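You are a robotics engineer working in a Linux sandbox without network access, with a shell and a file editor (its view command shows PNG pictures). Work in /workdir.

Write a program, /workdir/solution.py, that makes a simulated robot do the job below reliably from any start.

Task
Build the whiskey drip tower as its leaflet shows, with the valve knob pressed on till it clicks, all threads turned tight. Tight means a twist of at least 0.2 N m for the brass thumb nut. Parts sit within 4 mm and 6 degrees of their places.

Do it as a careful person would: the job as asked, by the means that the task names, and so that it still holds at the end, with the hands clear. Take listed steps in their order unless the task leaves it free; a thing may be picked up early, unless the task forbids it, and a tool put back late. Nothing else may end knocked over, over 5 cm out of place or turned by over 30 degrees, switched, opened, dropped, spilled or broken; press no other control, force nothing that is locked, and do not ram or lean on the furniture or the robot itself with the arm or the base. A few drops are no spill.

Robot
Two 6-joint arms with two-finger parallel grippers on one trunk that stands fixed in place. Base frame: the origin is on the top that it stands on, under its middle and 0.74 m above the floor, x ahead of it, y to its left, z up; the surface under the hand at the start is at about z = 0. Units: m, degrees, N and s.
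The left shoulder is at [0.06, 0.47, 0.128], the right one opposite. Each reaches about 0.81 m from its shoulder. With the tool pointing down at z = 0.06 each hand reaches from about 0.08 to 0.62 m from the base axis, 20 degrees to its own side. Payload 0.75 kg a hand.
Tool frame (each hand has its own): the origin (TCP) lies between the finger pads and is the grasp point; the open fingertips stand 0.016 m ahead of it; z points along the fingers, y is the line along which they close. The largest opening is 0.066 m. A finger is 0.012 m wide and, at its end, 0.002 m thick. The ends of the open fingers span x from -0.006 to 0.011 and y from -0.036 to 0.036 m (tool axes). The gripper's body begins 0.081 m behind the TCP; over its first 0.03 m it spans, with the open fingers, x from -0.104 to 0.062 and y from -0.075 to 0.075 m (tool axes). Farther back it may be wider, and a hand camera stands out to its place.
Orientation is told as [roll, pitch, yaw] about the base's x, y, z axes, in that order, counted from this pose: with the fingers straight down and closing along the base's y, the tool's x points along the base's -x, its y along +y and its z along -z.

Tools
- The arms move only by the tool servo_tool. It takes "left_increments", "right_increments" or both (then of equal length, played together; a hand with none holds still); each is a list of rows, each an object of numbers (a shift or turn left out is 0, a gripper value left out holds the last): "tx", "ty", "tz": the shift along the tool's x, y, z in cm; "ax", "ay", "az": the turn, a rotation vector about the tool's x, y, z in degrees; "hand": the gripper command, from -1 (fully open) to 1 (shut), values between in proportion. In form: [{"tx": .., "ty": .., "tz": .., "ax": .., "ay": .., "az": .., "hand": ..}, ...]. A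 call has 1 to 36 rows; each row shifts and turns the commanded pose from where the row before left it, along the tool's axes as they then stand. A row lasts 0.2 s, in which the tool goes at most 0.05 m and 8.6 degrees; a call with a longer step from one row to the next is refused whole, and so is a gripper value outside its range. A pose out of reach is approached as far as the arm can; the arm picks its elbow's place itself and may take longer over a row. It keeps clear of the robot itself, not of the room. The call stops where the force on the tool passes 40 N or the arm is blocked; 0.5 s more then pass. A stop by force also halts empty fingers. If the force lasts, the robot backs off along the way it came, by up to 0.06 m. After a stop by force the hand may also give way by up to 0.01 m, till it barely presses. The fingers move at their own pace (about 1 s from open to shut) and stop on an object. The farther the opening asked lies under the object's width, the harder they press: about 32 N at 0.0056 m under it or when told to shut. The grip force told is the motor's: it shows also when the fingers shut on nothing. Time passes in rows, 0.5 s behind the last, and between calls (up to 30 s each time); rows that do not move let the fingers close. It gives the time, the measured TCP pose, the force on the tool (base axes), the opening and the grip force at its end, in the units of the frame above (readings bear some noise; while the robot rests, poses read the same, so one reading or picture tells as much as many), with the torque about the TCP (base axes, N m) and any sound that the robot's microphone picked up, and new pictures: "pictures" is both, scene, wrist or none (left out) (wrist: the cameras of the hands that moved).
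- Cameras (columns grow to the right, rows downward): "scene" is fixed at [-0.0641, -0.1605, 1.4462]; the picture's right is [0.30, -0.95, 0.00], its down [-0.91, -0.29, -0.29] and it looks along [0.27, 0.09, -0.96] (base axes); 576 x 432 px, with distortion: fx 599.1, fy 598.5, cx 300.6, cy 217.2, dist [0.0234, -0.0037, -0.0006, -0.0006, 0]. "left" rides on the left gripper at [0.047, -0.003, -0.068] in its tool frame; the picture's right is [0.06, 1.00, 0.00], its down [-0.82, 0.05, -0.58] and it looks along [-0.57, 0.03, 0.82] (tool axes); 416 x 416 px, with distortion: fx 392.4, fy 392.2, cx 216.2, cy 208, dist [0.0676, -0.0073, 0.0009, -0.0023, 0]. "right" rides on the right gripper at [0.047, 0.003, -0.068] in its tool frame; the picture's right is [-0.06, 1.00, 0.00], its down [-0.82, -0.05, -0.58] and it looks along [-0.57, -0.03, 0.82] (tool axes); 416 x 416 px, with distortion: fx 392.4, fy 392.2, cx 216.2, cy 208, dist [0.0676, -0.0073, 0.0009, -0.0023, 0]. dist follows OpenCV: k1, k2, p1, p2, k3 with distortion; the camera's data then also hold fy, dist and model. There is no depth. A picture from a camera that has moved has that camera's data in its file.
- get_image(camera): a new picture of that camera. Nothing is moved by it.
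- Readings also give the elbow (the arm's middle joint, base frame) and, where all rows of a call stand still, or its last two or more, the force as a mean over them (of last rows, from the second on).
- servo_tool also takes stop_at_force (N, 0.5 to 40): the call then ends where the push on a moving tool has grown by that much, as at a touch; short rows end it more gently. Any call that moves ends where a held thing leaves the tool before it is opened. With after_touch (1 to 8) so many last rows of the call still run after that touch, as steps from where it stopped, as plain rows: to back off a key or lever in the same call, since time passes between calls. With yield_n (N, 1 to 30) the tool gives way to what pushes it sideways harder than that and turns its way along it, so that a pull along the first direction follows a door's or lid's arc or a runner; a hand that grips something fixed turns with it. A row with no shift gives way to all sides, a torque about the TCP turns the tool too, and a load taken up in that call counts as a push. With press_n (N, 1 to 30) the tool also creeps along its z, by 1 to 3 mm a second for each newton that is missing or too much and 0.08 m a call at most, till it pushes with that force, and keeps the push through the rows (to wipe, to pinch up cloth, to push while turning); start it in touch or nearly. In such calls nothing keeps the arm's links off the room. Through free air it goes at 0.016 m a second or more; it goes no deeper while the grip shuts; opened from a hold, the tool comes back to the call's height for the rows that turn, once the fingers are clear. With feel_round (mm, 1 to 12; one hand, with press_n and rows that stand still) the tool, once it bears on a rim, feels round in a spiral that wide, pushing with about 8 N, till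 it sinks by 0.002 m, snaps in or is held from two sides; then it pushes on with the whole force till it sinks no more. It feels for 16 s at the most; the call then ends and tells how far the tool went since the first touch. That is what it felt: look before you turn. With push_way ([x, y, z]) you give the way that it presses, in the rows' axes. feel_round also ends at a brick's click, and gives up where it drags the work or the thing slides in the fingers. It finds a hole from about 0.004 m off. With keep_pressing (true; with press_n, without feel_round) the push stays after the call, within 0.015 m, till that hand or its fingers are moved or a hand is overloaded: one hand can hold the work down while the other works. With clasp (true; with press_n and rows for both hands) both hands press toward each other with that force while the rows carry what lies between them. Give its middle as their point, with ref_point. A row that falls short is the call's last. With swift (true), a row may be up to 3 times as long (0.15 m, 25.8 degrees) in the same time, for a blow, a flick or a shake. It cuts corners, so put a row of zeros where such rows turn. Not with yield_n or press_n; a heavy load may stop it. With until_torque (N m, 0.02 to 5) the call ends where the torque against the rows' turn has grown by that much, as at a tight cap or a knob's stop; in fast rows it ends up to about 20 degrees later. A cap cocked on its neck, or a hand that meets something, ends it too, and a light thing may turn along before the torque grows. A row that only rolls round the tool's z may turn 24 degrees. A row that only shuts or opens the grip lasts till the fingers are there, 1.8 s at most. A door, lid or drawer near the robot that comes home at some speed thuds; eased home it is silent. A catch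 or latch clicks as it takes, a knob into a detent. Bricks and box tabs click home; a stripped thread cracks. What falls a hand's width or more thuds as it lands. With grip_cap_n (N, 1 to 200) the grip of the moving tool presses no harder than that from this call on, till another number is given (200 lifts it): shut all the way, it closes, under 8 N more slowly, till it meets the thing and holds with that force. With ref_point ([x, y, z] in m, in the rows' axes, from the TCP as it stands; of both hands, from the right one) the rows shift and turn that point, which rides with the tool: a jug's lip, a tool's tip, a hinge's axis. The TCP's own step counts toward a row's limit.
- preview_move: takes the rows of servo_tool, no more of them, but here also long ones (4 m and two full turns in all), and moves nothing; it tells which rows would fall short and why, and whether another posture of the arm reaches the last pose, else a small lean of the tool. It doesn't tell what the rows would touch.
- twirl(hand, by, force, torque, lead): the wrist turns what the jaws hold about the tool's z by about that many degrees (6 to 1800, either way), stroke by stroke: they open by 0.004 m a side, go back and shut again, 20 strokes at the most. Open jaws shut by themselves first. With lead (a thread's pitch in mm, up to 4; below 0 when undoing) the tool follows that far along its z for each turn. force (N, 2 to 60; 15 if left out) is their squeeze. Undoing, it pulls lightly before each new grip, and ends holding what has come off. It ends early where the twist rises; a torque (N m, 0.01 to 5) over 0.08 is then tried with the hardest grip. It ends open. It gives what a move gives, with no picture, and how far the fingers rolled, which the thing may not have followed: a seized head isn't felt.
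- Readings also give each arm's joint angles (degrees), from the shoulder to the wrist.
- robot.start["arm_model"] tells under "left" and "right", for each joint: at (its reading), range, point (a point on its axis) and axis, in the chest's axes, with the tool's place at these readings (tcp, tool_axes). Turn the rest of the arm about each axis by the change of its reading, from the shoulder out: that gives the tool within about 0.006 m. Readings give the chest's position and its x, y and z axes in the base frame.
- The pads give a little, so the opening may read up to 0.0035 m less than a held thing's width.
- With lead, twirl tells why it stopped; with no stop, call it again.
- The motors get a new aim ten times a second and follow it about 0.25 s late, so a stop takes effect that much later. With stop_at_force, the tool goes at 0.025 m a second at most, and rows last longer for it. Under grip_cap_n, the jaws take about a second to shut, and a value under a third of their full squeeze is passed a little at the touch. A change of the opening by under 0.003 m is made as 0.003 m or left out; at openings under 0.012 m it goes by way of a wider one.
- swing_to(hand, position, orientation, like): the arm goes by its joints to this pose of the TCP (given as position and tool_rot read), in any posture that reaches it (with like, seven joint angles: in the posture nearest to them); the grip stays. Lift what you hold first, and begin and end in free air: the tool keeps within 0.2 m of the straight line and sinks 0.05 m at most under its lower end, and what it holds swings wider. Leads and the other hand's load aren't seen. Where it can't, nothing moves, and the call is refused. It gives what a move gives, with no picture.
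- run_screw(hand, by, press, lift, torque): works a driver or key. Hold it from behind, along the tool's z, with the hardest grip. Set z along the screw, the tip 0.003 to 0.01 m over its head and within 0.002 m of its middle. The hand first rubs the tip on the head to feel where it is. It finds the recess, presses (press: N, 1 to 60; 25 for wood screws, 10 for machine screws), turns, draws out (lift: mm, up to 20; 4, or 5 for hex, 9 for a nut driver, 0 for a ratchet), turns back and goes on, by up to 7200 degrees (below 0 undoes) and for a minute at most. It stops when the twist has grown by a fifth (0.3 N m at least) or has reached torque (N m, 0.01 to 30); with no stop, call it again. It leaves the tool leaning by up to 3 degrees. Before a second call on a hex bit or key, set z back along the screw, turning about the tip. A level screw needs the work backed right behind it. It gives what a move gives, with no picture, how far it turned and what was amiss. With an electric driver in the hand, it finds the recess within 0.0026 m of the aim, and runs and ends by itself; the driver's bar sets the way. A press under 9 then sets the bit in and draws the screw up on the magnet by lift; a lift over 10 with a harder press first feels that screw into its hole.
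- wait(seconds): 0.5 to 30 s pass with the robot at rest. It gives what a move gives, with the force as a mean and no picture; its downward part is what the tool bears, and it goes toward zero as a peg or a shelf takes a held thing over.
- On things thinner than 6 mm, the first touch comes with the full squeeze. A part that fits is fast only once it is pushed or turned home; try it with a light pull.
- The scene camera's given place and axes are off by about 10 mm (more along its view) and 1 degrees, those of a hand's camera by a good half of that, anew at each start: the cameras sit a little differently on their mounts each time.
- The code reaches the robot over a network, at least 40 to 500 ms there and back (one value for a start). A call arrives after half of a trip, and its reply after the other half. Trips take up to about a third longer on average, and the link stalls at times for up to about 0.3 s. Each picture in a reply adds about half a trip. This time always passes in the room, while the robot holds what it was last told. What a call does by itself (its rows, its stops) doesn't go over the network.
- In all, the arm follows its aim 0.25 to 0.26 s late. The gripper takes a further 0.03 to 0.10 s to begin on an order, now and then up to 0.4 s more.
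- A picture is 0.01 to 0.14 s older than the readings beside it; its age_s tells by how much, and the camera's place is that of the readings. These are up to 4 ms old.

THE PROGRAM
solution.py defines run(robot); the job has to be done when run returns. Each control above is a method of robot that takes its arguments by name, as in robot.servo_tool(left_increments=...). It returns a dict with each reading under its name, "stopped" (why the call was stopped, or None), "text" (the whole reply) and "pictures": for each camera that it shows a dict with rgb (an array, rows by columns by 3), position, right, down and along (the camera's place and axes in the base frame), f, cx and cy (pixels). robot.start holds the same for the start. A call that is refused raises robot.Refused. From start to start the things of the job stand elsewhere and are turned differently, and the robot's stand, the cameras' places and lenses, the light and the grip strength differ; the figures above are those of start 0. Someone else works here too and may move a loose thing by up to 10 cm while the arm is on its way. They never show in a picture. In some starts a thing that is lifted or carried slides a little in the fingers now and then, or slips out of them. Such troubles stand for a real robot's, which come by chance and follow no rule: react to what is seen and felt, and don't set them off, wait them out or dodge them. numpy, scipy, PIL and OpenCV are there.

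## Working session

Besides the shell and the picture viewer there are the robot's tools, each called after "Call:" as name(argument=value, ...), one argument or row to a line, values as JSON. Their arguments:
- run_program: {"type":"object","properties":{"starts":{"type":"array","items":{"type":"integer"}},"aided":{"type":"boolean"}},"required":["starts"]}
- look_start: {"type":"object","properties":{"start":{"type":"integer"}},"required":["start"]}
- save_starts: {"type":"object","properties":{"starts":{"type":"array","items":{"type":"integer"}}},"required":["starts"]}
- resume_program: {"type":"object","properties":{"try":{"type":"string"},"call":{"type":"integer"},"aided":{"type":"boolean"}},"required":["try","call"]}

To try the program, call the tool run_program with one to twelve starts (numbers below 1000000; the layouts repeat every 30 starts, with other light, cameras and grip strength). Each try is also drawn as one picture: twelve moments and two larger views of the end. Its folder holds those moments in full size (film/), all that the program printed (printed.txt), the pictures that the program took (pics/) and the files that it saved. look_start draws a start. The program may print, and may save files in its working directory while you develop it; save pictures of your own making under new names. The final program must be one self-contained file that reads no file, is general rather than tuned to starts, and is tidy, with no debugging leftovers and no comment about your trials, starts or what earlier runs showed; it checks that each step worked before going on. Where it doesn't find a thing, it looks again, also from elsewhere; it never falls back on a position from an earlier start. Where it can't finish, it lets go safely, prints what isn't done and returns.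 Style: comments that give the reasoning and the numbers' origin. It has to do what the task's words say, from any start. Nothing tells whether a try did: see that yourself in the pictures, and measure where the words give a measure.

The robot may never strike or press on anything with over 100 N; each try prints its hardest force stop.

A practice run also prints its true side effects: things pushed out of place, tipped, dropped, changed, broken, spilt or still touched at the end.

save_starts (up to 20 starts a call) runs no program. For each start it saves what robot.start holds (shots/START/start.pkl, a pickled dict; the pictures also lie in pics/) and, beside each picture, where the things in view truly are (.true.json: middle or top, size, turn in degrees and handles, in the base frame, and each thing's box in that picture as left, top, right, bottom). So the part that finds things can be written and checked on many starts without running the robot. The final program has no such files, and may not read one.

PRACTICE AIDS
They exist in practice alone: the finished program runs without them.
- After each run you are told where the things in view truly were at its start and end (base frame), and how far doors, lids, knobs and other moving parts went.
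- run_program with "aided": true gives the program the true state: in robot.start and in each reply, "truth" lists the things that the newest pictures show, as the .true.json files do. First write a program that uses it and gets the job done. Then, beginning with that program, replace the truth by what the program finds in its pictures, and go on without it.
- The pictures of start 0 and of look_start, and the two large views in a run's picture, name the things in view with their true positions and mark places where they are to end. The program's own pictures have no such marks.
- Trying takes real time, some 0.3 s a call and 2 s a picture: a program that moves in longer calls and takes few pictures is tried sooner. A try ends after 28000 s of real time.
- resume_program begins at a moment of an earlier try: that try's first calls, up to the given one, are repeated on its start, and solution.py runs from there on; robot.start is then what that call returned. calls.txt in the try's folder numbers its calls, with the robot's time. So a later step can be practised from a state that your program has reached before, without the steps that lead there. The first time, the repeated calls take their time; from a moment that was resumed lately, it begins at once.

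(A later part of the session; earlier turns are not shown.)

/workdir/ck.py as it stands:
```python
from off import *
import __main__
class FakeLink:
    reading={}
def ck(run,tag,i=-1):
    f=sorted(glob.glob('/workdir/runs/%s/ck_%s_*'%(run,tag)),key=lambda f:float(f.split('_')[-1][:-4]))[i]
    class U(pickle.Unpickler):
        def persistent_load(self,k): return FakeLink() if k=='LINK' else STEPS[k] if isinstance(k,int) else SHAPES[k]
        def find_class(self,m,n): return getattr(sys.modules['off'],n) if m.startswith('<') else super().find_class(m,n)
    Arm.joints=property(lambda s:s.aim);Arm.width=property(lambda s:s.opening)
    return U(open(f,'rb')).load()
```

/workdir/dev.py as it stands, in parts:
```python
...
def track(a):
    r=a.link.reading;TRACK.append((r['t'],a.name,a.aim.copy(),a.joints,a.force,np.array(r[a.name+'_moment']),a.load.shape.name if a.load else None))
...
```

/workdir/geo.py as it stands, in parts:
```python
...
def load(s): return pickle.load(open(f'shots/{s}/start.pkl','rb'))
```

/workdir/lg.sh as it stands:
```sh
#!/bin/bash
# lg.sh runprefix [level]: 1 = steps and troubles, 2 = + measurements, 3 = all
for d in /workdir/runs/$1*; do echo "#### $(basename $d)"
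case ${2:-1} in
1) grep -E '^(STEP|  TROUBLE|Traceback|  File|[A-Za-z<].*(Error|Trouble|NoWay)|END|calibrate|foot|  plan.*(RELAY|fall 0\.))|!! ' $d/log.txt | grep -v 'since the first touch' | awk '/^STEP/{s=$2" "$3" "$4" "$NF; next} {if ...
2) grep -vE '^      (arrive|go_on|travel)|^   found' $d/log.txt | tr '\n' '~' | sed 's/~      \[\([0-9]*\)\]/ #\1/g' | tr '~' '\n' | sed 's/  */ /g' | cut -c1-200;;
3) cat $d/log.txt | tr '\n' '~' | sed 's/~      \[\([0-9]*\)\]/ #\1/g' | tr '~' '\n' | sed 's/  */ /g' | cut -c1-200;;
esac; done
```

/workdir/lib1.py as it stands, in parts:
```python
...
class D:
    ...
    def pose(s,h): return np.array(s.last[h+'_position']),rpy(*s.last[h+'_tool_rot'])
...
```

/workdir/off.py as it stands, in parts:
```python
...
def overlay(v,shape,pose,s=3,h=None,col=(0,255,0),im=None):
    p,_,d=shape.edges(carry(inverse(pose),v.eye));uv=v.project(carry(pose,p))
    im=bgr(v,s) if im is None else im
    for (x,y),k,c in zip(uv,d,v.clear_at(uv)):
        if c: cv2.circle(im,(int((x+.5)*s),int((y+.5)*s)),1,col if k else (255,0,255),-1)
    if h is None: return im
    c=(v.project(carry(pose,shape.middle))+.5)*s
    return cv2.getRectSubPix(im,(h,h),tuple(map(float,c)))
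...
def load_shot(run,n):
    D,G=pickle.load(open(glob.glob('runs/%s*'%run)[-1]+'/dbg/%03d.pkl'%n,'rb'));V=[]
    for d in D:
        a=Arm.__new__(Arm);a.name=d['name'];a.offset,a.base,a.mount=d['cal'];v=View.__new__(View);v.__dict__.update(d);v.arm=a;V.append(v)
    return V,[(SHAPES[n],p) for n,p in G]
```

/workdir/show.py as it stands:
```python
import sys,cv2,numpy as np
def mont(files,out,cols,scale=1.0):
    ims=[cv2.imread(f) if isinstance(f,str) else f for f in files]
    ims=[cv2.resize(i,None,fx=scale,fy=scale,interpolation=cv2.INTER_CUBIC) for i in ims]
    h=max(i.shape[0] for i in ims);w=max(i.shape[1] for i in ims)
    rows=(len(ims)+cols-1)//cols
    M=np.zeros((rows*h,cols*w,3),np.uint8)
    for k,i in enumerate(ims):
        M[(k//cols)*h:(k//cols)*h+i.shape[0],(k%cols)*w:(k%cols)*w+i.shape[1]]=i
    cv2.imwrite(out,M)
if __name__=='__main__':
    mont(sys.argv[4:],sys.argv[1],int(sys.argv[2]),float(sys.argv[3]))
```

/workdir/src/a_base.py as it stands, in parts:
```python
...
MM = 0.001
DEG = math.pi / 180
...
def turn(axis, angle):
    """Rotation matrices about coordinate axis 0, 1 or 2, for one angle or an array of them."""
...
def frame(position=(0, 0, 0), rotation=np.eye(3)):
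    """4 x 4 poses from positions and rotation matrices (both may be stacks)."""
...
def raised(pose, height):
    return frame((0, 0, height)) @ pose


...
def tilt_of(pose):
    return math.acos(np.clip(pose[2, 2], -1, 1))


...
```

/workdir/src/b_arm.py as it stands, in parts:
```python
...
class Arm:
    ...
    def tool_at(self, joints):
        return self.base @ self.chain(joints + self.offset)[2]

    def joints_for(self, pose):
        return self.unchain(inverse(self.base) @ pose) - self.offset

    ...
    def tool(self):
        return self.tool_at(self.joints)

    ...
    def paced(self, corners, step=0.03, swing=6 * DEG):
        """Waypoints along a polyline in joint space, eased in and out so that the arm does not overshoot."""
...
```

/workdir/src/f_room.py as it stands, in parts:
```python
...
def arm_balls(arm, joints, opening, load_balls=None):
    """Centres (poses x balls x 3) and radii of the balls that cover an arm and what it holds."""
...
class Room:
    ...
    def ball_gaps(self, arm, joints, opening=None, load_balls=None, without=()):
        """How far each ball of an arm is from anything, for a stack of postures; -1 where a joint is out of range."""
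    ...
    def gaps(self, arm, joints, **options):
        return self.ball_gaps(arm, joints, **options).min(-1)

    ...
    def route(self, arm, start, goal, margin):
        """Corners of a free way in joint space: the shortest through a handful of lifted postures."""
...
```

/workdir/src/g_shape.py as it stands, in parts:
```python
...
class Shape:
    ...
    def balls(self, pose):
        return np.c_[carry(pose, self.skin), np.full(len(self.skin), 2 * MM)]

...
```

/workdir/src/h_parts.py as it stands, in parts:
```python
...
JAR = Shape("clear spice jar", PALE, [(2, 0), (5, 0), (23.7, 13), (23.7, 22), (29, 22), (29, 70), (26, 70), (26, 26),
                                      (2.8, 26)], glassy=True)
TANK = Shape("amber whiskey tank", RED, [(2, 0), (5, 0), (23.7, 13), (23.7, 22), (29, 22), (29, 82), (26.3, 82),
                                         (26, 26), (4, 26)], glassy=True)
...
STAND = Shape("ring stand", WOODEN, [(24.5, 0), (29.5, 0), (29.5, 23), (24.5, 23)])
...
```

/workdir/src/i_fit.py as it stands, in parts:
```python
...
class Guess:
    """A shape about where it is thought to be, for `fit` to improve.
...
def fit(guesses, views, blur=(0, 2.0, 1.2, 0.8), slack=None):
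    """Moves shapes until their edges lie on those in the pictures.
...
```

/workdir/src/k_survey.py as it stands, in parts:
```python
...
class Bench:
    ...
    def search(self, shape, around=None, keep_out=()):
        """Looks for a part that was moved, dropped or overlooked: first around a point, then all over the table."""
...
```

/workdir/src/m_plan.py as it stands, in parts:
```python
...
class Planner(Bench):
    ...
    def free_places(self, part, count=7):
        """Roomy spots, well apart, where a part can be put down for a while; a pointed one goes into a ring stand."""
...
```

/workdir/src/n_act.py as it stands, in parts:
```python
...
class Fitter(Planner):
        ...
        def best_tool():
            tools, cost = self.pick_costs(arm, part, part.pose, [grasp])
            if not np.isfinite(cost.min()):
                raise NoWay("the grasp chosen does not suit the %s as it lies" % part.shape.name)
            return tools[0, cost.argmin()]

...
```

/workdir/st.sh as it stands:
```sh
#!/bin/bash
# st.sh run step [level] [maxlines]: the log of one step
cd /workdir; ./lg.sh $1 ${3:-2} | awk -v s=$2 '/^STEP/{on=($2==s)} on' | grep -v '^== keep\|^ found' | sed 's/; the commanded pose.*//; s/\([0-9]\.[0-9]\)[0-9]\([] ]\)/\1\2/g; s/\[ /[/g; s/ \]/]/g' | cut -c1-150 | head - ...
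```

```bash
cd /workdir; cat > t30.py <<'E'
from ck import *
for run in ('040_start60','040_start64'):
    b,_=ck(run,'trouble',0)
    print(run,[(p.shape.name[:10],np.round(p.pose[:3,3]/MM).tolist(),round(tilt_of(p.pose)/DEG)) for p in b.room.parts if p.shape in(STAND,JAR,TANK)])
    a=[a for a in b.arms if a.load][0]
    print([(np.round(p.pose[:3,3]/MM).tolist(),round(b.best_tool(a,p)[1],1)) for p in b.free_places(a.load)])
b,_=ck('040_start64','trouble',1)
print([(p.shape.name[:10],np.round(p.pose[:3,3]/MM).tolist(),round(tilt_of(p.pose)/DEG)) for p in b.room.parts if p.shape in(STAND,JAR,TANK)])
E
python3 t30.py; grep -n "found clear" runs/040_start64/log.txt; ls runs/040_start60 runs/040_start60/film; python3 - <<'E'
import json
d=json.load(open('/workdir/shots/0/pics/000_scene.true.json')) if __import__('os').path.exists('/workdir/shots/0/pics/000_scene.true.json') else None
print(str(d)[:1500])
E
```

```text
040_start60 [('ring stand', [392.0, -272.0, 8.0], 0), ('ring stand', [392.0, -172.0, 8.0], 0), ('amber whis', [181.0, -107.0, -0.0], 0), ('clear spic', [165.0, -242.0, 0.0], 0)]
[([392.0, -272.0, 9.0], np.float64(0.1)), ([392.0, -172.0, 9.0], np.float64(0.5)), ([200.0, -250.0, 0.0], np.float64(0.2)), ([100.0, -210.0, 0.0], np.float64(0.1)), ([200.0, 290.0, 0.0], np.float64(2.0)), ([140.0, 90.0, 0.0], np.float64(0.8)), ([100.0, 270.0, 0.0], np.float64(0.8))]
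040_start64 [('ring stand', [385.0, -268.0, 8.0], 0), ('clear spic', [385.0, -168.0, 10.0], 0), ('amber whis', [74.0, -184.0, -0.0], 0), ('ring stand', [704.0, -435.0, 23.0], 57)]
[([385.0, -268.0, 9.0], np.float64(0.1)), ([704.0, -435.0, 24.0], np.float64(inf)), ([160.0, 170.0, 0.0], np.float64(0.2)), ([260.0, -210.0, 8.0], np.float64(0.1)), ([160.0, 270.0, 0.0], np.float64(0.9)), ([160.0, -270.0, 0.0], np.float64(0.3)), ([580.0, 370.0, 0.0], np.float64(inf))]
[('ring stand', [385.0, -268.0, 8.0], 0), ('clear spic', [385.0, -168.0, 10.0], 0), ('amber whis', [74.0, -184.0, -0.0], 0), ('ring stand', [704.0, -435.0, 23.0], 57)]
18:   found clear spice jar [ 384.9  -168.33    9.49] tilt 0 score 0.57
229:   found clear spice jar [ 384.15 -172.06   54.86] tilt 174 score 0.47
runs/040_start60:
calls.txt
ck_done0_336.1.pkl
ck_done1_438.4.pkl
ck_done2_544.6.pkl
ck_done3_662.6.pkl
ck_done4_754.7.pkl
ck_done_225.9.pkl
ck_trouble_1143.7.pkl
ck_trouble_1438.5.pkl
ck_trouble_1501.7.pkl
ck_trouble_787.7.pkl
ck_trouble_807.2.pkl
ck_trouble_854.1.pkl
dbg
film
film.png
log.txt
pics
printed.txt
solution.py
track.pkl
views.pkl

runs/040_start60/film:
00_0s.png
01_42s.png
02_99s.png
03_147s.png
04_206s.png
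05_355s.png
06_500s.png
07_767s.png
08_901s.png
09_1054s.png
10_1297s.png
11_1510s.png
{'time_s': 0.0, 'things': [{'name': 'tower foot', 'centre': [0.407, 0.013, 0.125], 'size': [0.18, 0.16, 0.25], 'yaw': -86.0, 'tilt': 0, 'foot_top_z': [0.0, 0.25], 'box': [254, 131, 338, 229]}, {'name': 'catch flask', 'centre': [0.223, -0.374, 0.039], 'size': [0.056, 0.056, 0.068], 'yaw': 129.0, 'tilt': 13, 'foot_top_z': [-0.003, 0.081], 'box': [414, 293, 440, 318]}, {'name': 'short copper spacer', 'centre': [0.275, 0.175, 0.052], 'size': [0.016, 0.016, 0.088], 'yaw': -90.0, 'tilt': 0, 'foot_top_z': [0.008, 0.096], 'box': [210, 206, 221, 222]}, {'name': 'long black spacer', 'centre': [0.325, 0.2, 0.062], 'size': [0.016, 0.016, 0.108], 'yaw': -90.0, 'tilt': 0, 'foot_top_z': [0.008, 0.116], 'box': [206, 181, 219, 201]}, {'name': 'short copper spacer', 'centre': [0.275, 0.225, 0.052], 'size': [0.016, 0.016, 0.088], 'yaw': -90.0, 'tilt': 0, 'foot_top_z': [0.008, 0.096], 'box': [190, 199, 203, 216]}, {'name': 'long black spacer', 'centre': [0.325, 0.25, 0.062], 'size': [0.016, 0.016, 0.108], 'yaw': -90.0, 'tilt': 0, 'foot_top_z': [0.008, 0.116], 'box': [188, 180, 200, 195]}, {'name': 'short copper spacer', 'centre': [0.275, 0.275, 0.052], 'size': [0.016, 0.016, 0.088], 'yaw': -90.0, 'tilt': 0, 'foot_top_z': [0.008, 0.096], 'box': [170, 192, 184, 210]}, {'name': 'long black spacer', 'centre': [0.325, 0.3, 0.062], 'size': [0.016, 0.016, 0.108], 'yaw': -90.0, 'tilt': 0, 'foot_top_z': [0.008, 0.116], 'box': [169, 174, 182, 189]}, {'name': 'walnut tower deck', 'centre': [0.458, 0.366, 0
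```

```bash
cd /workdir; python3 - <<'E'
import cv2,numpy as np
a=cv2.imread('runs/040_start60/film/07_767s.png');b=cv2.imread('runs/040_start60/film/08_901s.png');c=cv2.imread('runs/040_start64/film.png')
print(a.shape,c.shape)
import glob
d=cv2.imread(sorted(glob.glob('runs/040_start64/film/*'))[-1]);e=cv2.imread(sorted(glob.glob('runs/040_start64/film/*'))[-2])
cv2.imwrite('v/a.png',np.vstack([np.hstack([a,b]),np.hstack([e,d])]))
E
ls runs/040_start64/film
```

```text
(400, 640, 3) (1000, 1280, 3)
00_0s.png
01_24s.png
02_63s.png
03_96s.png
04_128s.png
05_162s.png
06_254s.png
07_321s.png
08_399s.png
09_501s.png
10_690s.png
11_795s.png
```

View /workdir/v/a.png

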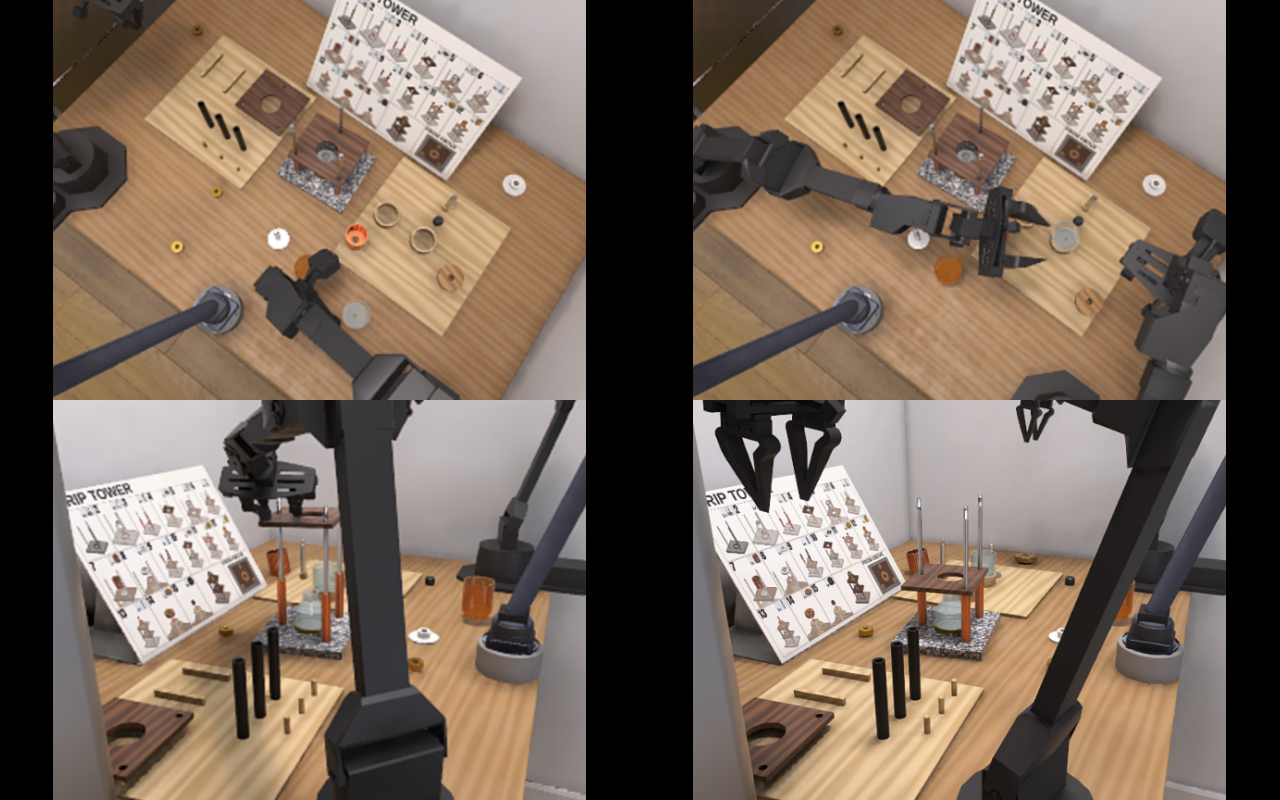

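```bash
cd /workdir; sed -n '360,372p' runs/040_start60/calls.txt | cut -c1-200; cat > t30.py <<'E'
from ck import *
T=pickle.load(open('runs/040_start60/track.pkl','rb'))
b,_=ck('040_start60','trouble',1)
a=b.arms[1]
for t in T:
    if 785<t[0]<815 and t[1]=='right': print(round(t[0]),t[3]/DEG,a.tool_at(t[3])[:3,3]/MM,a.tool_at(t[3])[:3,2],t[4])
print('stop',a.aim/DEG,a.tool[:3,3]/MM,a.tool[:3,2],a.tool[:3,0],(a.tool@a.hold)[:3,3]/MM,tilt_of(a.tool@a.hold)/DEG)
g=b.room.ball_gaps(a,a.aim,load_balls=a.load.shape.balls(a.hold));i=np.argsort(g)[:5];print(i,g[i]/MM,arm_balls(a,a.aim[None],a.opening,a.load.shape.balls(a.hold))[0][0,i]/MM)
E
python3 t30.py
```

```text
360 786.0 s servo_tool
361 787.7 s servo_tool
362 795.6 s wait
363 797.5 s servo_tool
364 800.2 s servo_tool
365 802.0 s servo_tool
366 802.4 s get_image
367 807.2 s servo_tool
368 809.1 s wait
369 811.3 s servo_tool
370 818.6 s servo_tool
371 820.3 s servo_tool
372 820.8 s get_image
788 [104.78  13.85 128.4  -48.97  95.2  149.99] [ 157.86 -240.41  103.38] [ 0.88 -0.36 -0.32] [ 0.5  0.3 -3.4]
798 [104.74   3.91 125.69 -50.78 102.67 140.68] [ 158.59 -240.37  166.07] [ 0.88 -0.35 -0.32] [ 0.1  0.  -3.3]
800 [ 70.83   3.94 125.82 -72.7   80.09 128.18] [ 338.31 -250.13  165.39] [ 0.87 -0.36 -0.33] [-0.7  0.  -0.2]
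802 [ 62.03  11.03 127.8  -81.72  72.19 136.42] [ 384.65 -265.82  122.13] [ 0.88 -0.36 -0.31] [0.2 0.6 0.7]
811 [ 40.65   1.35 111.08 -33.75  95.09  27.86] [ 334.45 -383.93  166.62] [ 0.06 -0.69 -0.72] [ 0.2  0.4 -3.6]
stop [ 40.68  12.78 119.68 -34.25  78.58  39.83] [ 335.12 -383.     59.68] [ 0.06 -0.69 -0.72] [-0.96 -0.23  0.14] [ 281.   -415.98   47.18] 84.94195240794515
[187 186 176   0   1] [-3.69 -2.62 -2.06 -0.76  1.36] [[ 343.27 -378.85   25.16]
 [ 350.28 -393.57   26.23]
 [ 332.51 -384.06   24.1 ]
 [ 331.49 -371.78   28.09]
 [ 332.2  -366.29   31.21]]
```

```bash
cd /workdir; cat > t30.py <<'E'
from ck import *
T=pickle.load(open('runs/040_start60/track.pkl','rb'))
b,_=ck('040_start60','trouble',1)
a=b.arms[1]
a.aim=[t for t in T if 801<t[0]<803][0][3]
p=b.free_places(a.load)[0]
near,c=b.best_tool(a,p);g=a.joints_for(raised(near,p.entry+.026));print(g/DEG,near[:3,3],c)
r=b.room.route(a,a.joints,g,.022);print(r/DEG)
lb=a.load.shape.balls(a.hold)
for c in r:
  path=a.paced([c],.03)
  for q in path: print(q/DEG,a.tool_at(q)[:3,3]/MM,round(b.room.gaps(a,q,load_balls=lb)/MM))
  a.aim=c
E
python3 t30.py | head -50
```

```text
[   1.01   20.84  111.94   67.56   87.43 -135.47] [ 0.39 -0.28  0.07] 0.07872628479385185
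[[  62.      2.54  124.24  -78.16   74.2   124.01]
 [   1.03    9.35  104.36   67.95   94.81 -117.87]
 [   1.01   20.84  111.94   67.56   87.43 -135.47]]
[ 62.03   9.07 126.98 -80.9   72.65 133.56] [ 385.18 -265.    135.96] 39
[ 62.01   5.81 125.61 -79.53  73.43 128.79] [ 385.36 -264.73  159.07] 62
[ 62.01   3.52 124.65 -78.57  73.97 125.45] [ 384.95 -265.35  175.22] 71
[ 62.     2.54 124.24 -78.16  74.2  124.01] [ 384.65 -265.82  182.13] 74
[ 61.14   2.64 123.96 -76.1   74.49 120.6 ] [ 384.87 -273.23  177.99] 74
[ 59.71   2.8  123.49 -72.65  74.98 114.9 ] [ 384.49 -285.16  171.06] 73
[ 58.26   2.96 123.02 -69.19  75.47 109.16] [ 383.2  -296.48  164.14] 66
[ 56.81   3.12 122.55 -65.7   75.96 103.4 ] [ 381.06 -307.13  157.27] 62
[ 55.35   3.28 122.07 -62.2   76.45  97.6 ] [ 378.14 -317.03  150.49] 59
[ 53.88   3.45 121.59 -58.69  76.95  91.78] [ 374.51 -326.11  143.84] 53
[ 52.4    3.61 121.11 -55.15  77.45  85.93] [ 370.24 -334.32  137.37] 48
[ 50.92   3.78 120.63 -51.61  77.95  80.06] [ 365.43 -341.59  131.12] 43
[ 49.44   3.94 120.15 -48.05  78.45  74.17] [ 360.15 -347.9   125.14] 39
[ 47.95   4.11 119.66 -44.48  78.95  68.25] [ 354.52 -353.21  119.47] 35
[ 46.45   4.28 119.17 -40.9   79.46  62.33] [ 348.63 -357.5   114.15] 34
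[ 44.96   4.45 118.68 -37.31  79.96  56.39] [ 342.59 -360.76  109.24] 31
[ 43.46   4.61 118.19 -33.72  80.47  50.44] [ 336.5  -363.    104.76] 33
[ 41.96   4.78 117.71 -30.12  80.98  44.49] [ 330.46 -364.23  100.76] 33
[ 40.46   4.95 117.22 -26.53  81.48  38.54] [ 324.58 -364.48   97.27] 32
[ 38.96   5.12 116.73 -22.94  81.99  32.6 ] [ 318.95 -363.81   94.33] 29
[ 37.47   5.28 116.24 -19.36  82.49  26.67] [ 313.67 -362.25   91.96] 26
[ 35.98   5.45 115.75 -15.78  83.    20.75] [ 308.83 -359.89   90.18] 26
[ 34.49   5.62 115.27 -12.22  83.5   14.86] [ 304.49 -356.78   89.02] 28
[ 33.01   5.78 114.79  -8.67  84.     8.98] [ 300.73 -353.01   88.48] 29
[ 31.54   5.95 114.31  -5.14  84.5    3.14] [ 297.61 -348.68   88.58] 32
[ 30.07   6.11 113.83  -1.63  84.99  -2.67] [ 295.17 -343.87   89.32] 35
[ 28.62   6.27 113.35   1.85  85.48  -8.44] [ 293.45 -338.68   90.69] 37
[ 27.17   6.43 112.88   5.31  85.97 -14.17] [ 292.47 -333.21   92.7 ] 41
[ 25.74   6.59 112.41   8.75  86.46 -19.86] [ 292.24 -327.56   95.32] 46
[ 24.32   6.75 111.95  12.16  86.94 -25.5 ] [ 292.77 -321.82   98.55] 51
[ 22.91   6.91 111.49  15.53  87.41 -31.09] [ 294.04 -316.08  102.36] 55
[ 21.51   7.07 111.04  18.88  87.89 -36.63] [ 296.05 -310.44  106.74] 57
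[ 20.13   7.22 110.58  22.19  88.35 -42.11] [ 298.76 -304.97  111.66] 60
[ 18.76   7.37 110.14  25.48  88.82 -47.55] [ 302.15 -299.76  117.09] 63
[ 17.4    7.52 109.7   28.72  89.27 -52.92] [ 306.18 -294.87  123.02] 66
[ 16.06   7.67 109.26  31.94  89.73 -58.24] [ 310.8  -290.37  129.4 ] 71
[ 14.74   7.82 108.83  35.12  90.18 -63.51] [ 315.98 -286.31  136.22] 75
[ 13.42   7.97 108.4   38.26  90.62 -68.72] [ 321.65 -282.75  143.43] 78
[ 12.12   8.11 107.97  41.38  91.06 -73.87] [ 327.77 -279.73  151.01] 79
[ 10.84   8.26 107.55  44.46  91.49 -78.97] [ 334.29 -277.29  158.93] 80
[  9.57   8.4  107.14  47.5   91.92 -84.01] [ 341.14 -275.46  167.16] 81
[  8.31   8.54 106.73  50.52  92.35 -89.  ] [ 348.29 -274.26  175.67] 81
[  7.07   8.68 106.32  53.5   92.77 -93.94] [ 355.66 -273.71  184.43] 81
[  5.83   8.82 105.92  56.45  93.18 -98.82] [ 363.22 -273.82  193.4 ] 81
[   4.62    8.95  105.52   59.37   93.6  -103.66] [ 370.89 -274.61  202.57] 81
[   3.41    9.09  105.13   62.26   94.   -108.44] [ 378.65 -276.08  211.91] 81
```

```bash
cd /workdir; ./st.sh 040_start62 5 3 60 | grep -v refit | sed -n '7,45p'; echo; ./st.sh 040_start70 5 3 50 | grep -v refit | sed -n '7,42p'
```

```text
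 arrive [0.2 0.8 -0.3]
 go_on [-0.8 -0.2 0.7] F [-0.5 3.8 1.5]
 gripped 57.2 33.0 [0.6 -0.1 -1.]
 in hand [0.2 0.0 0.1] [0.1 0.1 -0.4] score 0.4 0.4 0 #29
 arrive [-0.3 0.6 0.1]
 measure: load-entry [0.3 0.4 11.1] tilt [0.1 0.0] seat moved [0.6 -0.6 0.0] scores 0.6 0.9 [-77, 100, 20] #30
 arrive [-0.1 0.1 -0.1]
 go_on [-1.4 -0.9 0.3] F [0.2 -1.2 0.3]
 go_on [-0.9 -0.4 -5.8] F [-1.6 1.3 5.4]
 press [-0.1 0. -0.1] F [-1. 1.2 4.3]
 press [-0.2 0.1 -0.2] F [-3.2 3.4 8.2]
 lowered to 8.0
 in hand [-0.0 0.0 0.0] [0.0 0.0 -0.2] score 0.4 0.4 0 #31
 arrive [0.2 3.2 -2.5]
 arrive [-0.3 0.5 -1.0]
 measure: load-entry [0.9 -0.9 12.7] tilt [-0.6 0.1] seat moved [0.7 -0.0 0.1] scores 0.6 0.9 [-77, 101, 19] #32
 arrive [-0.5 0.1 -0.0]
 go_on [-1.5 -0.2 -0.1] F [0.5 -0.9 1.6]
 go_on [-0.9 0.4 -7.0] F [-1.9 1.4 5.7]
 go_on [-0.6 2.1 -13.1] F [-3.2 5.2 10.7]
 press [-0.2 -0.2 -0.1] F [-0.3 1. 8.3]
 in hand [-0.8 -0.0 -0.2] [0.1 0.2 -0.2] score 0.3 0.3 0 #33
 press [0.0 0.2 0.1] F [0. -0.6 7.]
 press [0.1 -0.0 0.0] F [-0.1 -1.3 5.7]
 lowered to 9.1
 inspect [0. 0. 0.] tilt 0.0 score 0.0 #34
 inspect [-0.4 0.8 3.8] tilt 3.7 score 0.3 #35
 TROUBLE the clear spice jar is not on its seat
STEP 5 clear spice jar t=900
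 tower [-0.1 -0.1 0.] yaw -0.0 1817
 inspect [0.2 1.4 3.1] tilt 3.6 score 0.3 #36
 plan right lean -80 w 58.0 cost 2.2 fall 0 from [362.4 -25.6 97.8] 
 arrive [-0.6 1.1 8.7]
 arrive [0.0 -1.5 0.6]
 arrive [-1.1 0.5 -0.0]
 arrive [-0.5 0.5 0.6]
 go_on [-0.0 2.7 1.1] F [-1.3 -2.7 0.7]
 gripped 57.2 33.1 [-0.9 -0.9 -1.3]
 in hand [-1.2 -0.1 1.4] [-0.2 -0.3 1.5] score 0.4 0.4 0 #39

 travel right 3 0.011
 in hand [-0.6 -0.1 1.0] [0.0 0.1 -0.3] score 0.4 0.4 0 #29
 arrive [-1.3 -0.0 2.9]
 measure: load-entry [0.6 0.7 8.0] tilt [0.3 0.1] seat moved [0.3 -0.9 0.7] scores 0.5 0.8 [33, -100, -20] #30
 arrive [0.4 0.3 0.0]
 go_on [-0.9 -0.1 0.1] F [0.4 0.4 -0.3]
 go_on [-0.6 -0.5 -5.3] F [-0.8 0.1 4.5]
 press [-0.1 0. -0.1] F [-0.5 1.1 4.1]
 press [-0.0 0.5 -0.3] F [-0.6 -0.8 6.6]
 lowered to 7.4
 in hand [-0.0 0.0 0.3] [-0.0 -0.5 0.0] score 0.4 0.4 0 #31
 arrive [-2.6 -0.2 -1.1]
 arrive [0.7 -0.0 -0.2]
 measure: load-entry [-0.4 -0.4 11.9] tilt [-0.7 0.0] seat moved [0.4 -0.9 0.7] scores 0.6 0.8 [33, -100, -20] #32
 arrive [0.2 -0.2 0.2]
 go_on [-0.4 0.7 1.] F [1.2 0.8 1.1]
 go_on [-0.7 0.2 -4.6] F [0.6 1.5 3.9]
 press [-0.1 0.2 -0.1] F [-0.7 0. 4.9]
 press [-0.0 0.8 -0.3] F [-1.6 -1.3 7.4]
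 lowered to 7.5
 inspect [0. 0. 0.] tilt 0.0 score 0.0 #33
 inspect [-0.6 -1.0 4.6] tilt 7.2 score 0.5 #34
 TROUBLE the clear spice jar is not on its seat
STEP 5 clear spice jar t=803
 tower [-0.0 -0.2 0.] yaw 0.0 2106
 inspect [-0.0 -0.3 4.5] tilt 4.7 score 0.4 #35
 TROUBLE no grasp suits the clear spice jar
STEP 5 clear spice jar t=855
 TROUBLE no grasp suits the clear spice jar
STEP 5 clear spice jar t=865
 TROUBLE no grasp suits the clear spice jar
STEP 5 clear spice jar t=872
 TROUBLE no grasp suits the clear spice jar
STEP 5 clear spice jar t=880
 TROUBLE no grasp suits the clear spice jar
GIVE UP no grasp suits the clear spice jar
```

```bash
cd /workdir; ./st.sh 040_start68 13 3 200 | sed -n '/strokes/,$p' | cut -c1-110 | head -60; grep -h "measure:" runs/040*/log.txt | sed 's/.*seat moved//' | awk '{print}' | grep -o 'scores [0-9.]* [0-9.]*' | awk '{printf "%s ",$3}' | tr ' ' '\n' | sort -n | tr '\n' ' '
```

```text
 strokes left -44 span 112
 nut [0.7 0.4 -0.0] z 236.8 gap 7.3 0.6 0.6 #134
 arrive [2.8 4.5 1.0]
 arrive [0.1 0.6 -0.7]
 go_on [-1.4 0.9 -0.5] F [0.3 -1.1 3.1]
 swing [-1.7 -2.5 1.8] w 36.7 twist 0.1 [-5.7 4.7 -3.8]
 swing [-0.3 0.3 3.3] w 36.7 twist -0.1 [-3.9 6.7 -3.]
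 swing [-0.1 0.2 -0.1] w 36.7 twist 0.1 [-5.9 4.6 -2.8]
 swing [0.9 -0.8 -0.3] w 36.7 twist -0.1 [-3.2 8.2 -3.4]
 nut [-0.7 1.0 0.4] z 237.3 gap 7.8 0.6 0.5 #135
 swing [0.0 0.6 0.5] w 24.6 twist 0.1 [-7.1 5.2 -0.2]
 swing [-0.6 1.1 1.6] w 36.6 twist -0.1 [-3.2 7.7 -3.8]
 nut [-0.2 0.1 -0.3] z 236.9 gap 7.4 0.6 0.5 #136
 swing [-0.5 -0.4 1.4] w 24.8 twist 0.1 [-4.5 1.2 -3.8]
 swing [0.6 -0.7 -0.4] w 36.7 twist -0.1 [-3.7 7.5 -2.4]
 nut [0.7 1.6 -0.2] z 236.7 gap 6.3 0.6 0.3 #137
 swing [-0.3 -0.3 -0.8] w 24.8 twist 0.1 [-6.3 3.6 -0.1]
 swing [-0.8 0.0 -0.4] w 36.7 twist -0.1 [-3.2 7.7 -3.8]
 nut [-0.0 0.0 -0.4] z 236.3 gap 6.0 0.6 0.4 #138
 swing [-0.0 1.3 -0.6] w 24.3 twist 0.1 [-7.1 4.1 0.7]
 swing [-0.0 0.7 1.0] w 36.3 twist -0.1 [-3.1 7.1 -2.8]
 nut [-0.0 -0.2 -0.4] z 235.8 gap 5.6 0.7 0.3 #139
 swing [-0.2 0.0 0.5] w 24.4 twist 0.1 [-2.1 0.4 0.1]
 swing [0.3 0.1 -1.3] w 36.4 twist -0.1 [-3. 7.7 -2.7]
 nut [0.0 0.2 -0.3] z 235.5 gap 5.1 0.7 0.3 #140
 swing [-0.2 -0.3 -1.4] w 24.8 twist 0.1 [-4.3 2.2 0.3]
 swing [0.4 0.6 0.0] w 36.7 twist -0.1 [-4. 7.2 -3.]
 nut [-0.0 0.1 -0.5] z 235.0 gap 4.8 0.7 0.3 #141
 swing [-0.5 -0.1 -0.3] w 24.8 twist 0.1 [-5.7 3.8 -0.3]
 swing [0.3 -0.8 0.0] w 36.7 twist -0.1 [-3.9 7.1 -3.1]
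 nut [0.0 -0.2 -0.2] z 234.7 gap 4.4 0.7 0.3 #142
 swing [-0.5 -0.6 -0.1] w 24.4 twist 0.1 [-3.9 2. 0.3]
 swing [-0.4 -0.3 -0.3] w 36.4 twist -0.1 [-2.6 7.6 -2.7]
 nut [0.0 1.0 -0.4] z 234.3 gap 3.7 0.7 0.3 #143
 swing [-1.1 -1.2 -0.8] w 24.3 twist 0.1 [-4.9 2.1 -0.4]
 swing [-0.5 -0.5 -0.5] w 36.3 twist -0.1 [-3. 7.2 -2.7]
 nut [0.6 2.0 -0.3] z 234.0 gap 3.3 0.7 0.1 #144
 swing [-0.4 0.1 -1.5] w 24.6 twist 0.1 [-1.8 -0.9 0.8]
 swing [-0.1 0.5 0.4] w 36.6 twist -0.1 [-3.3 7.9 -2.8]
 nut [-0.0 0.1 -0.5] z 233.4 gap 3.2 0.7 0.2 #145
 swing [-0.4 -0.0 -0.3] w 24.9 twist 0.1 [-4.2 1.4 -0.5]
 swing [0.5 -0.9 0.5] w 36.9 twist -0.1 [-3.3 7.6 -1.8]
 nut [0.1 0.8 -0.3] z 233.1 gap 2.8 0.6 0.2 #146
 swing [-0.6 -0.7 -0.1] w 24.6 twist 0.1 [-2.4 0.7 -0.1]
 swing [-0.7 -0.7 0.0] w 36.6 twist -0.1 [-2.9 6. -2.7]
 nut [-0.0 0.0 -0.2] z 232.9 gap 2.5 0.6 0.2 #147
 swing [-0.6 0.1 -0.4] w 24.3 twist 0.1 [-2.5 0.4 0.3]
 swing [-0.2 -0.6 0.2] w 36.3 twist -0.1 [-3. 7.4 -3.]
 nut [0.3 0.5 -0.3] z 232.5 gap 2.0 0.6 0.1 #148
 swing [-0.4 -0.3 0.3] w 24.4 twist 0.1 [-3.2 1.8 0.3]
 swing [0.3 1.1 0.4] w 36.4 twist -0.1 [-2.9 7.2 -3.2]
 nut [0.1 0.4 -0.6] z 231.8 gap 1.1 0.6 0.1 #149
 feel 6 -0.0 w 24.8 [0.1 0.6 -0.1]
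 feel 12 0.0 w 24.8 [0.1 0.5 -0.2]
 feel 18 -0.0 w 24.8 [0.3 0.4 -0.0]
 feel 24 -0.0 w 24.8 [0.1 0.7 -0.0]
 feel 30 -0.0 w 24.8 [0.3 0.5 -0.2]
 feel 36 -0.0 w 24.8 [0.3 0.6 -0.2]
 feel 42 -0.0 w 24.8 [0.3 0.5 -0.1]
 feel 48 -0.0 w 24.8 [0.3 0.3 0.0]
0.19 0.28 0.29 0.34 0.38 0.39 0.40 0.44 0.44 0.46 0.47 0.50 0.51 0.52 0.52 0.53 0.54 0.54 0.55 0.55 0.56 0.57 0.57 0.57 0.57 0.58 0.58 0.59 0.59 0.60 0.60 0.60 0.60 0.61 0.61 0.61 0.62 0.62 0.62 0.63 0.63 0.63 0.63 0.64 0.64 0.64 0.64 0.64 0.64 0.65 0.65 0.65 0.65 0.65 0.65 0.65 0.65 0.65 0.65 0.66 0.66 0.66 0.66 0.66 0.66 0.66 0.66 0.66 0.67 0.67 0.67 0.67 0.67 0.67 0.67 0.67 0.67 0.68 0.68 0.68 0.68 0.68 0.68 0.68 0.68 0.68 0.69 0.69 0.69 0.69 0.69 0.69 0.69 0.69 0.69 0.69 0.69 0.69 0.69 0.70 0.70 0.70 0.70 0.70 0.70 0.70 0.70 0.70 0.70 0.70 0.70 0.70 0.70 0.71 0.71 0.71 0.71 0.71 0.71 0.72 0.72 0.72 0.72 0.72 0.72 0.72 0.72 0.72 0.72 0.72 0.73 0.73 0.73 0.73 0.73 0.73 0.73 0.73 0.74 0.74 0.74 0.74 0.74 0.74 0.74 0.74 0.74 0.75 0.75 0.75 0.75 0.76 0.76 0.76 0.77 0.77 0.78 0.78 0.78 0.78 0.79 0.79 0.79 0.80 0.80 0.80 0.80 0.80 0.81 0.81 0.81 0.83 0.85 0.85 0.85 0.86 0.86 0.87 0.88 0.89 0.89 0.90 0.91 0.92 
```

```bash
cd /workdir; python3 - <<'E'
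import glob,re,collections
S=collections.defaultdict(list)
for f in sorted(glob.glob('runs/040*/log.txt')):
    L=[l for l in open(f) if not re.match(r'\s*\[\d+\]',l)];st=None
    for i,l in enumerate(L):
        if l.startswith('STEP'): st=int(l.split()[1])
        if 'measure:' in l:
            j=i+1;last=None
            while j<len(L) and ('arrive' in L[j] or 'travel' in L[j]):
                if 'arrive' in L[j]: last=L[j]
                j+=1
            if last and 'go_on' in L[j]:
                v=lambda s:[float(x) for x in re.search(r'\[(.*?)\]',s).group(1).split()]
                a,g=v(last),v(L[j]);S[st].append('%.1f>%.1f%s'%((a[0]**2+a[1]**2)**.5,(g[0]**2+g[1]**2)**.5,'' if g[2]>-4 else 'X%.0f'%-g[2]))
for k in sorted(S): print(k,' '.join(S[k]))
E
```

```text
0 0.2>0.3 0.6>0.7 0.7>0.9 0.7>0.5 0.5>0.2 0.4>1.0 0.4>0.3 0.6>0.5 0.6>0.7 0.6>0.8 0.2>0.7 0.4>0.2
1 0.2>1.4 0.8>0.8 1.5>1.4 1.0>0.4 0.6>1.4 0.5>0.6 0.5>0.8 0.5>0.7 0.5>0.5 0.4>0.5 0.5>0.9 0.1>0.8
2 0.6>0.4 0.1>0.8 0.5>1.1 0.6>1.2 0.3>0.5 0.6>0.9 0.3>0.1 0.3>0.8 0.5>0.3 0.1>0.7 0.3>0.3 0.1>0.7 0.7>0.8
3 0.2>0.6 0.7>0.7 0.7>0.9 0.5>0.3 0.7>1.6 0.6>1.3 0.7>0.8 0.5>0.2 0.4>1.2 0.3>0.3 0.5>0.7 0.5>0.2
4 0.5>0.3 0.5>0.5 0.8>1.1 0.2>0.7 0.4>1.0 1.2>0.7 0.7>1.0 0.5>0.3 2.2>0.4 0.3>0.5 0.6>0.8 0.5>0.3 0.4>0.9
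5 0.7>1.9 0.2>1.7 0.6>1.5 0.2>0.2 1.0>0.2 0.4>0.9 0.6>0.2 0.4>0.7 0.5>0.9 0.4>0.8 0.5>1.6
6 2.0>1.0 0.5>1.2 0.7>2.5X9 0.9>1.2 0.3>1.3 0.6>1.8 0.6>0.7 0.4>0.4
7 0.8>0.9 0.7>1.7 0.2>0.9 0.5>0.9 0.6>0.7X5 0.4>0.6 0.5>1.4 0.5>0.8 0.1>0.9
8 0.3>0.6 0.3>1.2 1.3>0.2 0.2>0.7 0.2>2.2X4 0.2>0.9 0.9>0.5 0.5>0.6 0.3>0.9 0.3>0.2 0.2>0.6 0.7>1.4 0.2>1.2 2.0>1.7 0.3>1.3
9 0.5>1.4 0.7>0.6 0.2>1.1 0.6>0.4 0.5>1.7 0.6>1.1
10 0.5>0.9 0.7>0.3 0.3>0.6 0.5>0.7 0.4>0.1 0.3>2.0X4
11 0.2>1.1 0.7>1.4 0.4>0.2 1.1>1.2 1.4>1.2 0.6>0.8 0.2>0.5
12 0.6>0.6 0.5>0.1X4 0.5>0.7 0.5>0.5 0.3>1.2X9 0.6>1.6X9 0.3>1.6 0.5>0.2X8 0.5>0.6 0.3>1.0 0.3>0.8 0.2>1.0
13 0.4>0.6 0.5>0.8 0.7>0.9 0.1>0.7X7 0.1>0.7 0.4>0.3
14 0.4>0.3 0.4>0.4 0.3>1.2
15 0.2>0.9X7 0.4>0.3 0.4>0.8X9 0.7>0.4X8 0.3>0.8X7
16 0.3>0.5 0.4>0.5
17 2.0>1.0 1.4>1.0
18 0.3>1.8 1.2>1.2
19 0.5>2.6X10 0.5>1.9X12 0.6>1.3X11 0.5>2.4X11 0.2>1.4X11 0.2>1.0X11 0.5>2.5X11 0.6>1.8X11 1.1>1.9X11 0.6>2.3X11 0.5>2.6X11 0.3>1.5X11 0.4>1.6X11 0.1>1.6X11 0.4>1.4X11 0.2>0.9X11 0.4>1.3X11 0.6>1.5X11 0.5>1.5X11 0.3>1.0X12
```

```bash
cd /workdir; cat off.py; cat > t31.py <<'E'
from off import *
import collections
R=collections.defaultdict(list)
for f in sorted(glob.glob('runs/0[34]*/dbg/*_refit.jpg')):
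    try: g=pickle.load(open(f[:-10]+'.pkl','rb'))[1][0]
    except Exception: continue
    if g[0].split()[-1] not in('knob','nut','lid','spreader'): continue
    R[g[0]].append(f)
for k,v in R.items(): print(k,len(v))
pickle.dump(dict(R),open('/tmp/R.pkl','wb'))
E
python3 t31.py
```

```text
# offline helpers: rebuild arms and views from a dump
import glob,pickle,time,sys
for _f in sorted(glob.glob('/workdir/src/[a-y]_*.py')): exec(compile(open(_f).read(),_f,'exec'))
from show import mont
np.set_printoptions(precision=2,suppress=True,linewidth=220)
def load_views(run):
    D=pickle.load(open(run+'/views.pkl','rb'));arms={};V=[]
    for d in D:
        if d['name'] not in arms:
            a=Arm.__new__(Arm);a.name=d['name'];a.side=1. if a.name=='right' else -1.;a.shoulder=np.array([.06,-.47*a.side,.128]);a.offset=np.zeros(6);a.base=np.eye(4);a.told_mount=a.mount=d['told'];a.load=None;a.opening=OPEN;arms[a.name]=a
        v=View.__new__(View);v.__dict__.update(d);v.arm=arms[d['name']];V.append(v)
        if 'cal' in d: v.arm.offset,v.arm.base,v.arm.mount=d['cal']
    return arms,V
def bgr(v,s=1): return cv2.resize(v.rgb[...,::-1],None,fx=s,fy=s,interpolation=cv2.INTER_CUBIC)
def overlay(v,shape,pose,s=3,h=None,col=(0,255,0),im=None):
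    p,_,d=shape.edges(carry(inverse(pose),v.eye));uv=v.project(carry(pose,p))
    im=bgr(v,s) if im is None else im
    for (x,y),k,c in zip(uv,d,v.clear_at(uv)):
        if c: cv2.circle(im,(int((x+.5)*s),int((y+.5)*s)),1,col if k else (255,0,255),-1)
    if h is None: return im
    c=(v.project(carry(pose,shape.middle))+.5)*s
    return cv2.getRectSubPix(im,(h,h),tuple(map(float,c)))
def ortho(V,z,p=1.5):
    x,y=np.meshgrid(np.arange(-50,850,p),np.arange(-700,700,p),indexing='ij');P=np.stack([x,y,0*x+z],-1)[::-1,::-1]*MM;acc=0;w=0
    for v in V:
        uv=v.project(P);m=v.clear_at(uv)*unit(v.eye-P)[...,2]**8
        acc=acc+m[...,None]*sample(v.rgb,uv)[...,::-1];w=w+m
    im=(acc/(w[...,None]+1e-9)).astype(np.uint8)
    for yy in range(-600,601,100):
        for xx in range(0,801,100): cv2.circle(im,(int((700-yy)/p),int((850-xx)/p)),2,(255,0,0),-1)
    return im
def say(*a): pass
def shot(*a): pass
SHAPES={s.name:s for s in list(globals().values()) if isinstance(s,Shape)}
def load_shot(run,n):
    D,G=pickle.load(open(glob.glob('runs/%s*'%run)[-1]+'/dbg/%03d.pkl'%n,'rb'));V=[]
    for d in D:
        a=Arm.__new__(Arm);a.name=d['name'];a.offset,a.base,a.mount=d['cal'];v=View.__new__(View);v.__dict__.update(d);v.arm=a;V.append(v)
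    return V,[(SHAPES[n],p) for n,p in G]
brass thumb nut 27
tank lid 6
black valve knob 17
drip spreader 22
```

```bash
cd /workdir; cat > t31.py <<'E'
from off import *
R=pickle.load(open('/tmp/R.pkl','rb'));ims=[]
for k,fs in R.items():
    print(k);o=''
    for f in fs:
        run=f.split('/')[1];n=int(f.split('/')[-1][:3]);V,G=load_shot(run,n);sh,p=G[0]
        if len(V)<2: continue
        fl=p@frame(2*sh.middle,turn(0,math.pi))
        a,b=[fit([Guess(sh,q,2*MM,5*DEG)],V)[0] for q in(p,fl)]
        o+=' %s:%.2f/%.2f'%(run[-2:],a.score,b.score)
        if 'knob' in k: ims+=[overlay(v,sh,a.pose,3,160,col=(0,60,0)) for v in V]
    print(o)
ims=[np.clip(255*(i/255.)**.55,0,255).astype(np.uint8) for i in ims]
while len(ims)%6: ims.append(ims[0]*0)
cv2.imwrite('v/a.png',np.vstack([np.hstack(ims[i:i+6]) for i in range(0,len(ims),6)]))
E
python3 t31.py
```

```text
brass thumb nut
 t6:0.76/0.49 61:0.76/0.47 62:0.77/0.50 62:0.80/0.51 62:0.78/0.52 65:0.81/0.44 67:0.82/0.53 67:0.81/0.40 67:0.82/0.42 68:0.83/0.52 68:0.80/0.42 68:0.76/0.48 73:0.81/0.55
tank lid
 t6:0.79/0.33 62:0.72/0.30 68:0.72/0.33
black valve knob
 t6:0.69/0.63 62:0.57/0.50 62:0.68/0.79 62:0.68/0.80 62:0.70/0.81 62:0.69/0.78
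drip spreader
 61:0.82/0.50 62:0.75/0.29 65:0.79/0.40 67:0.79/0.43 68:0.82/0.43 68:0.71/0.33 68:0.70/0.63 68:0.64/0.44 68:0.70/0.27 68:0.73/0.32 73:0.80/0.68
```

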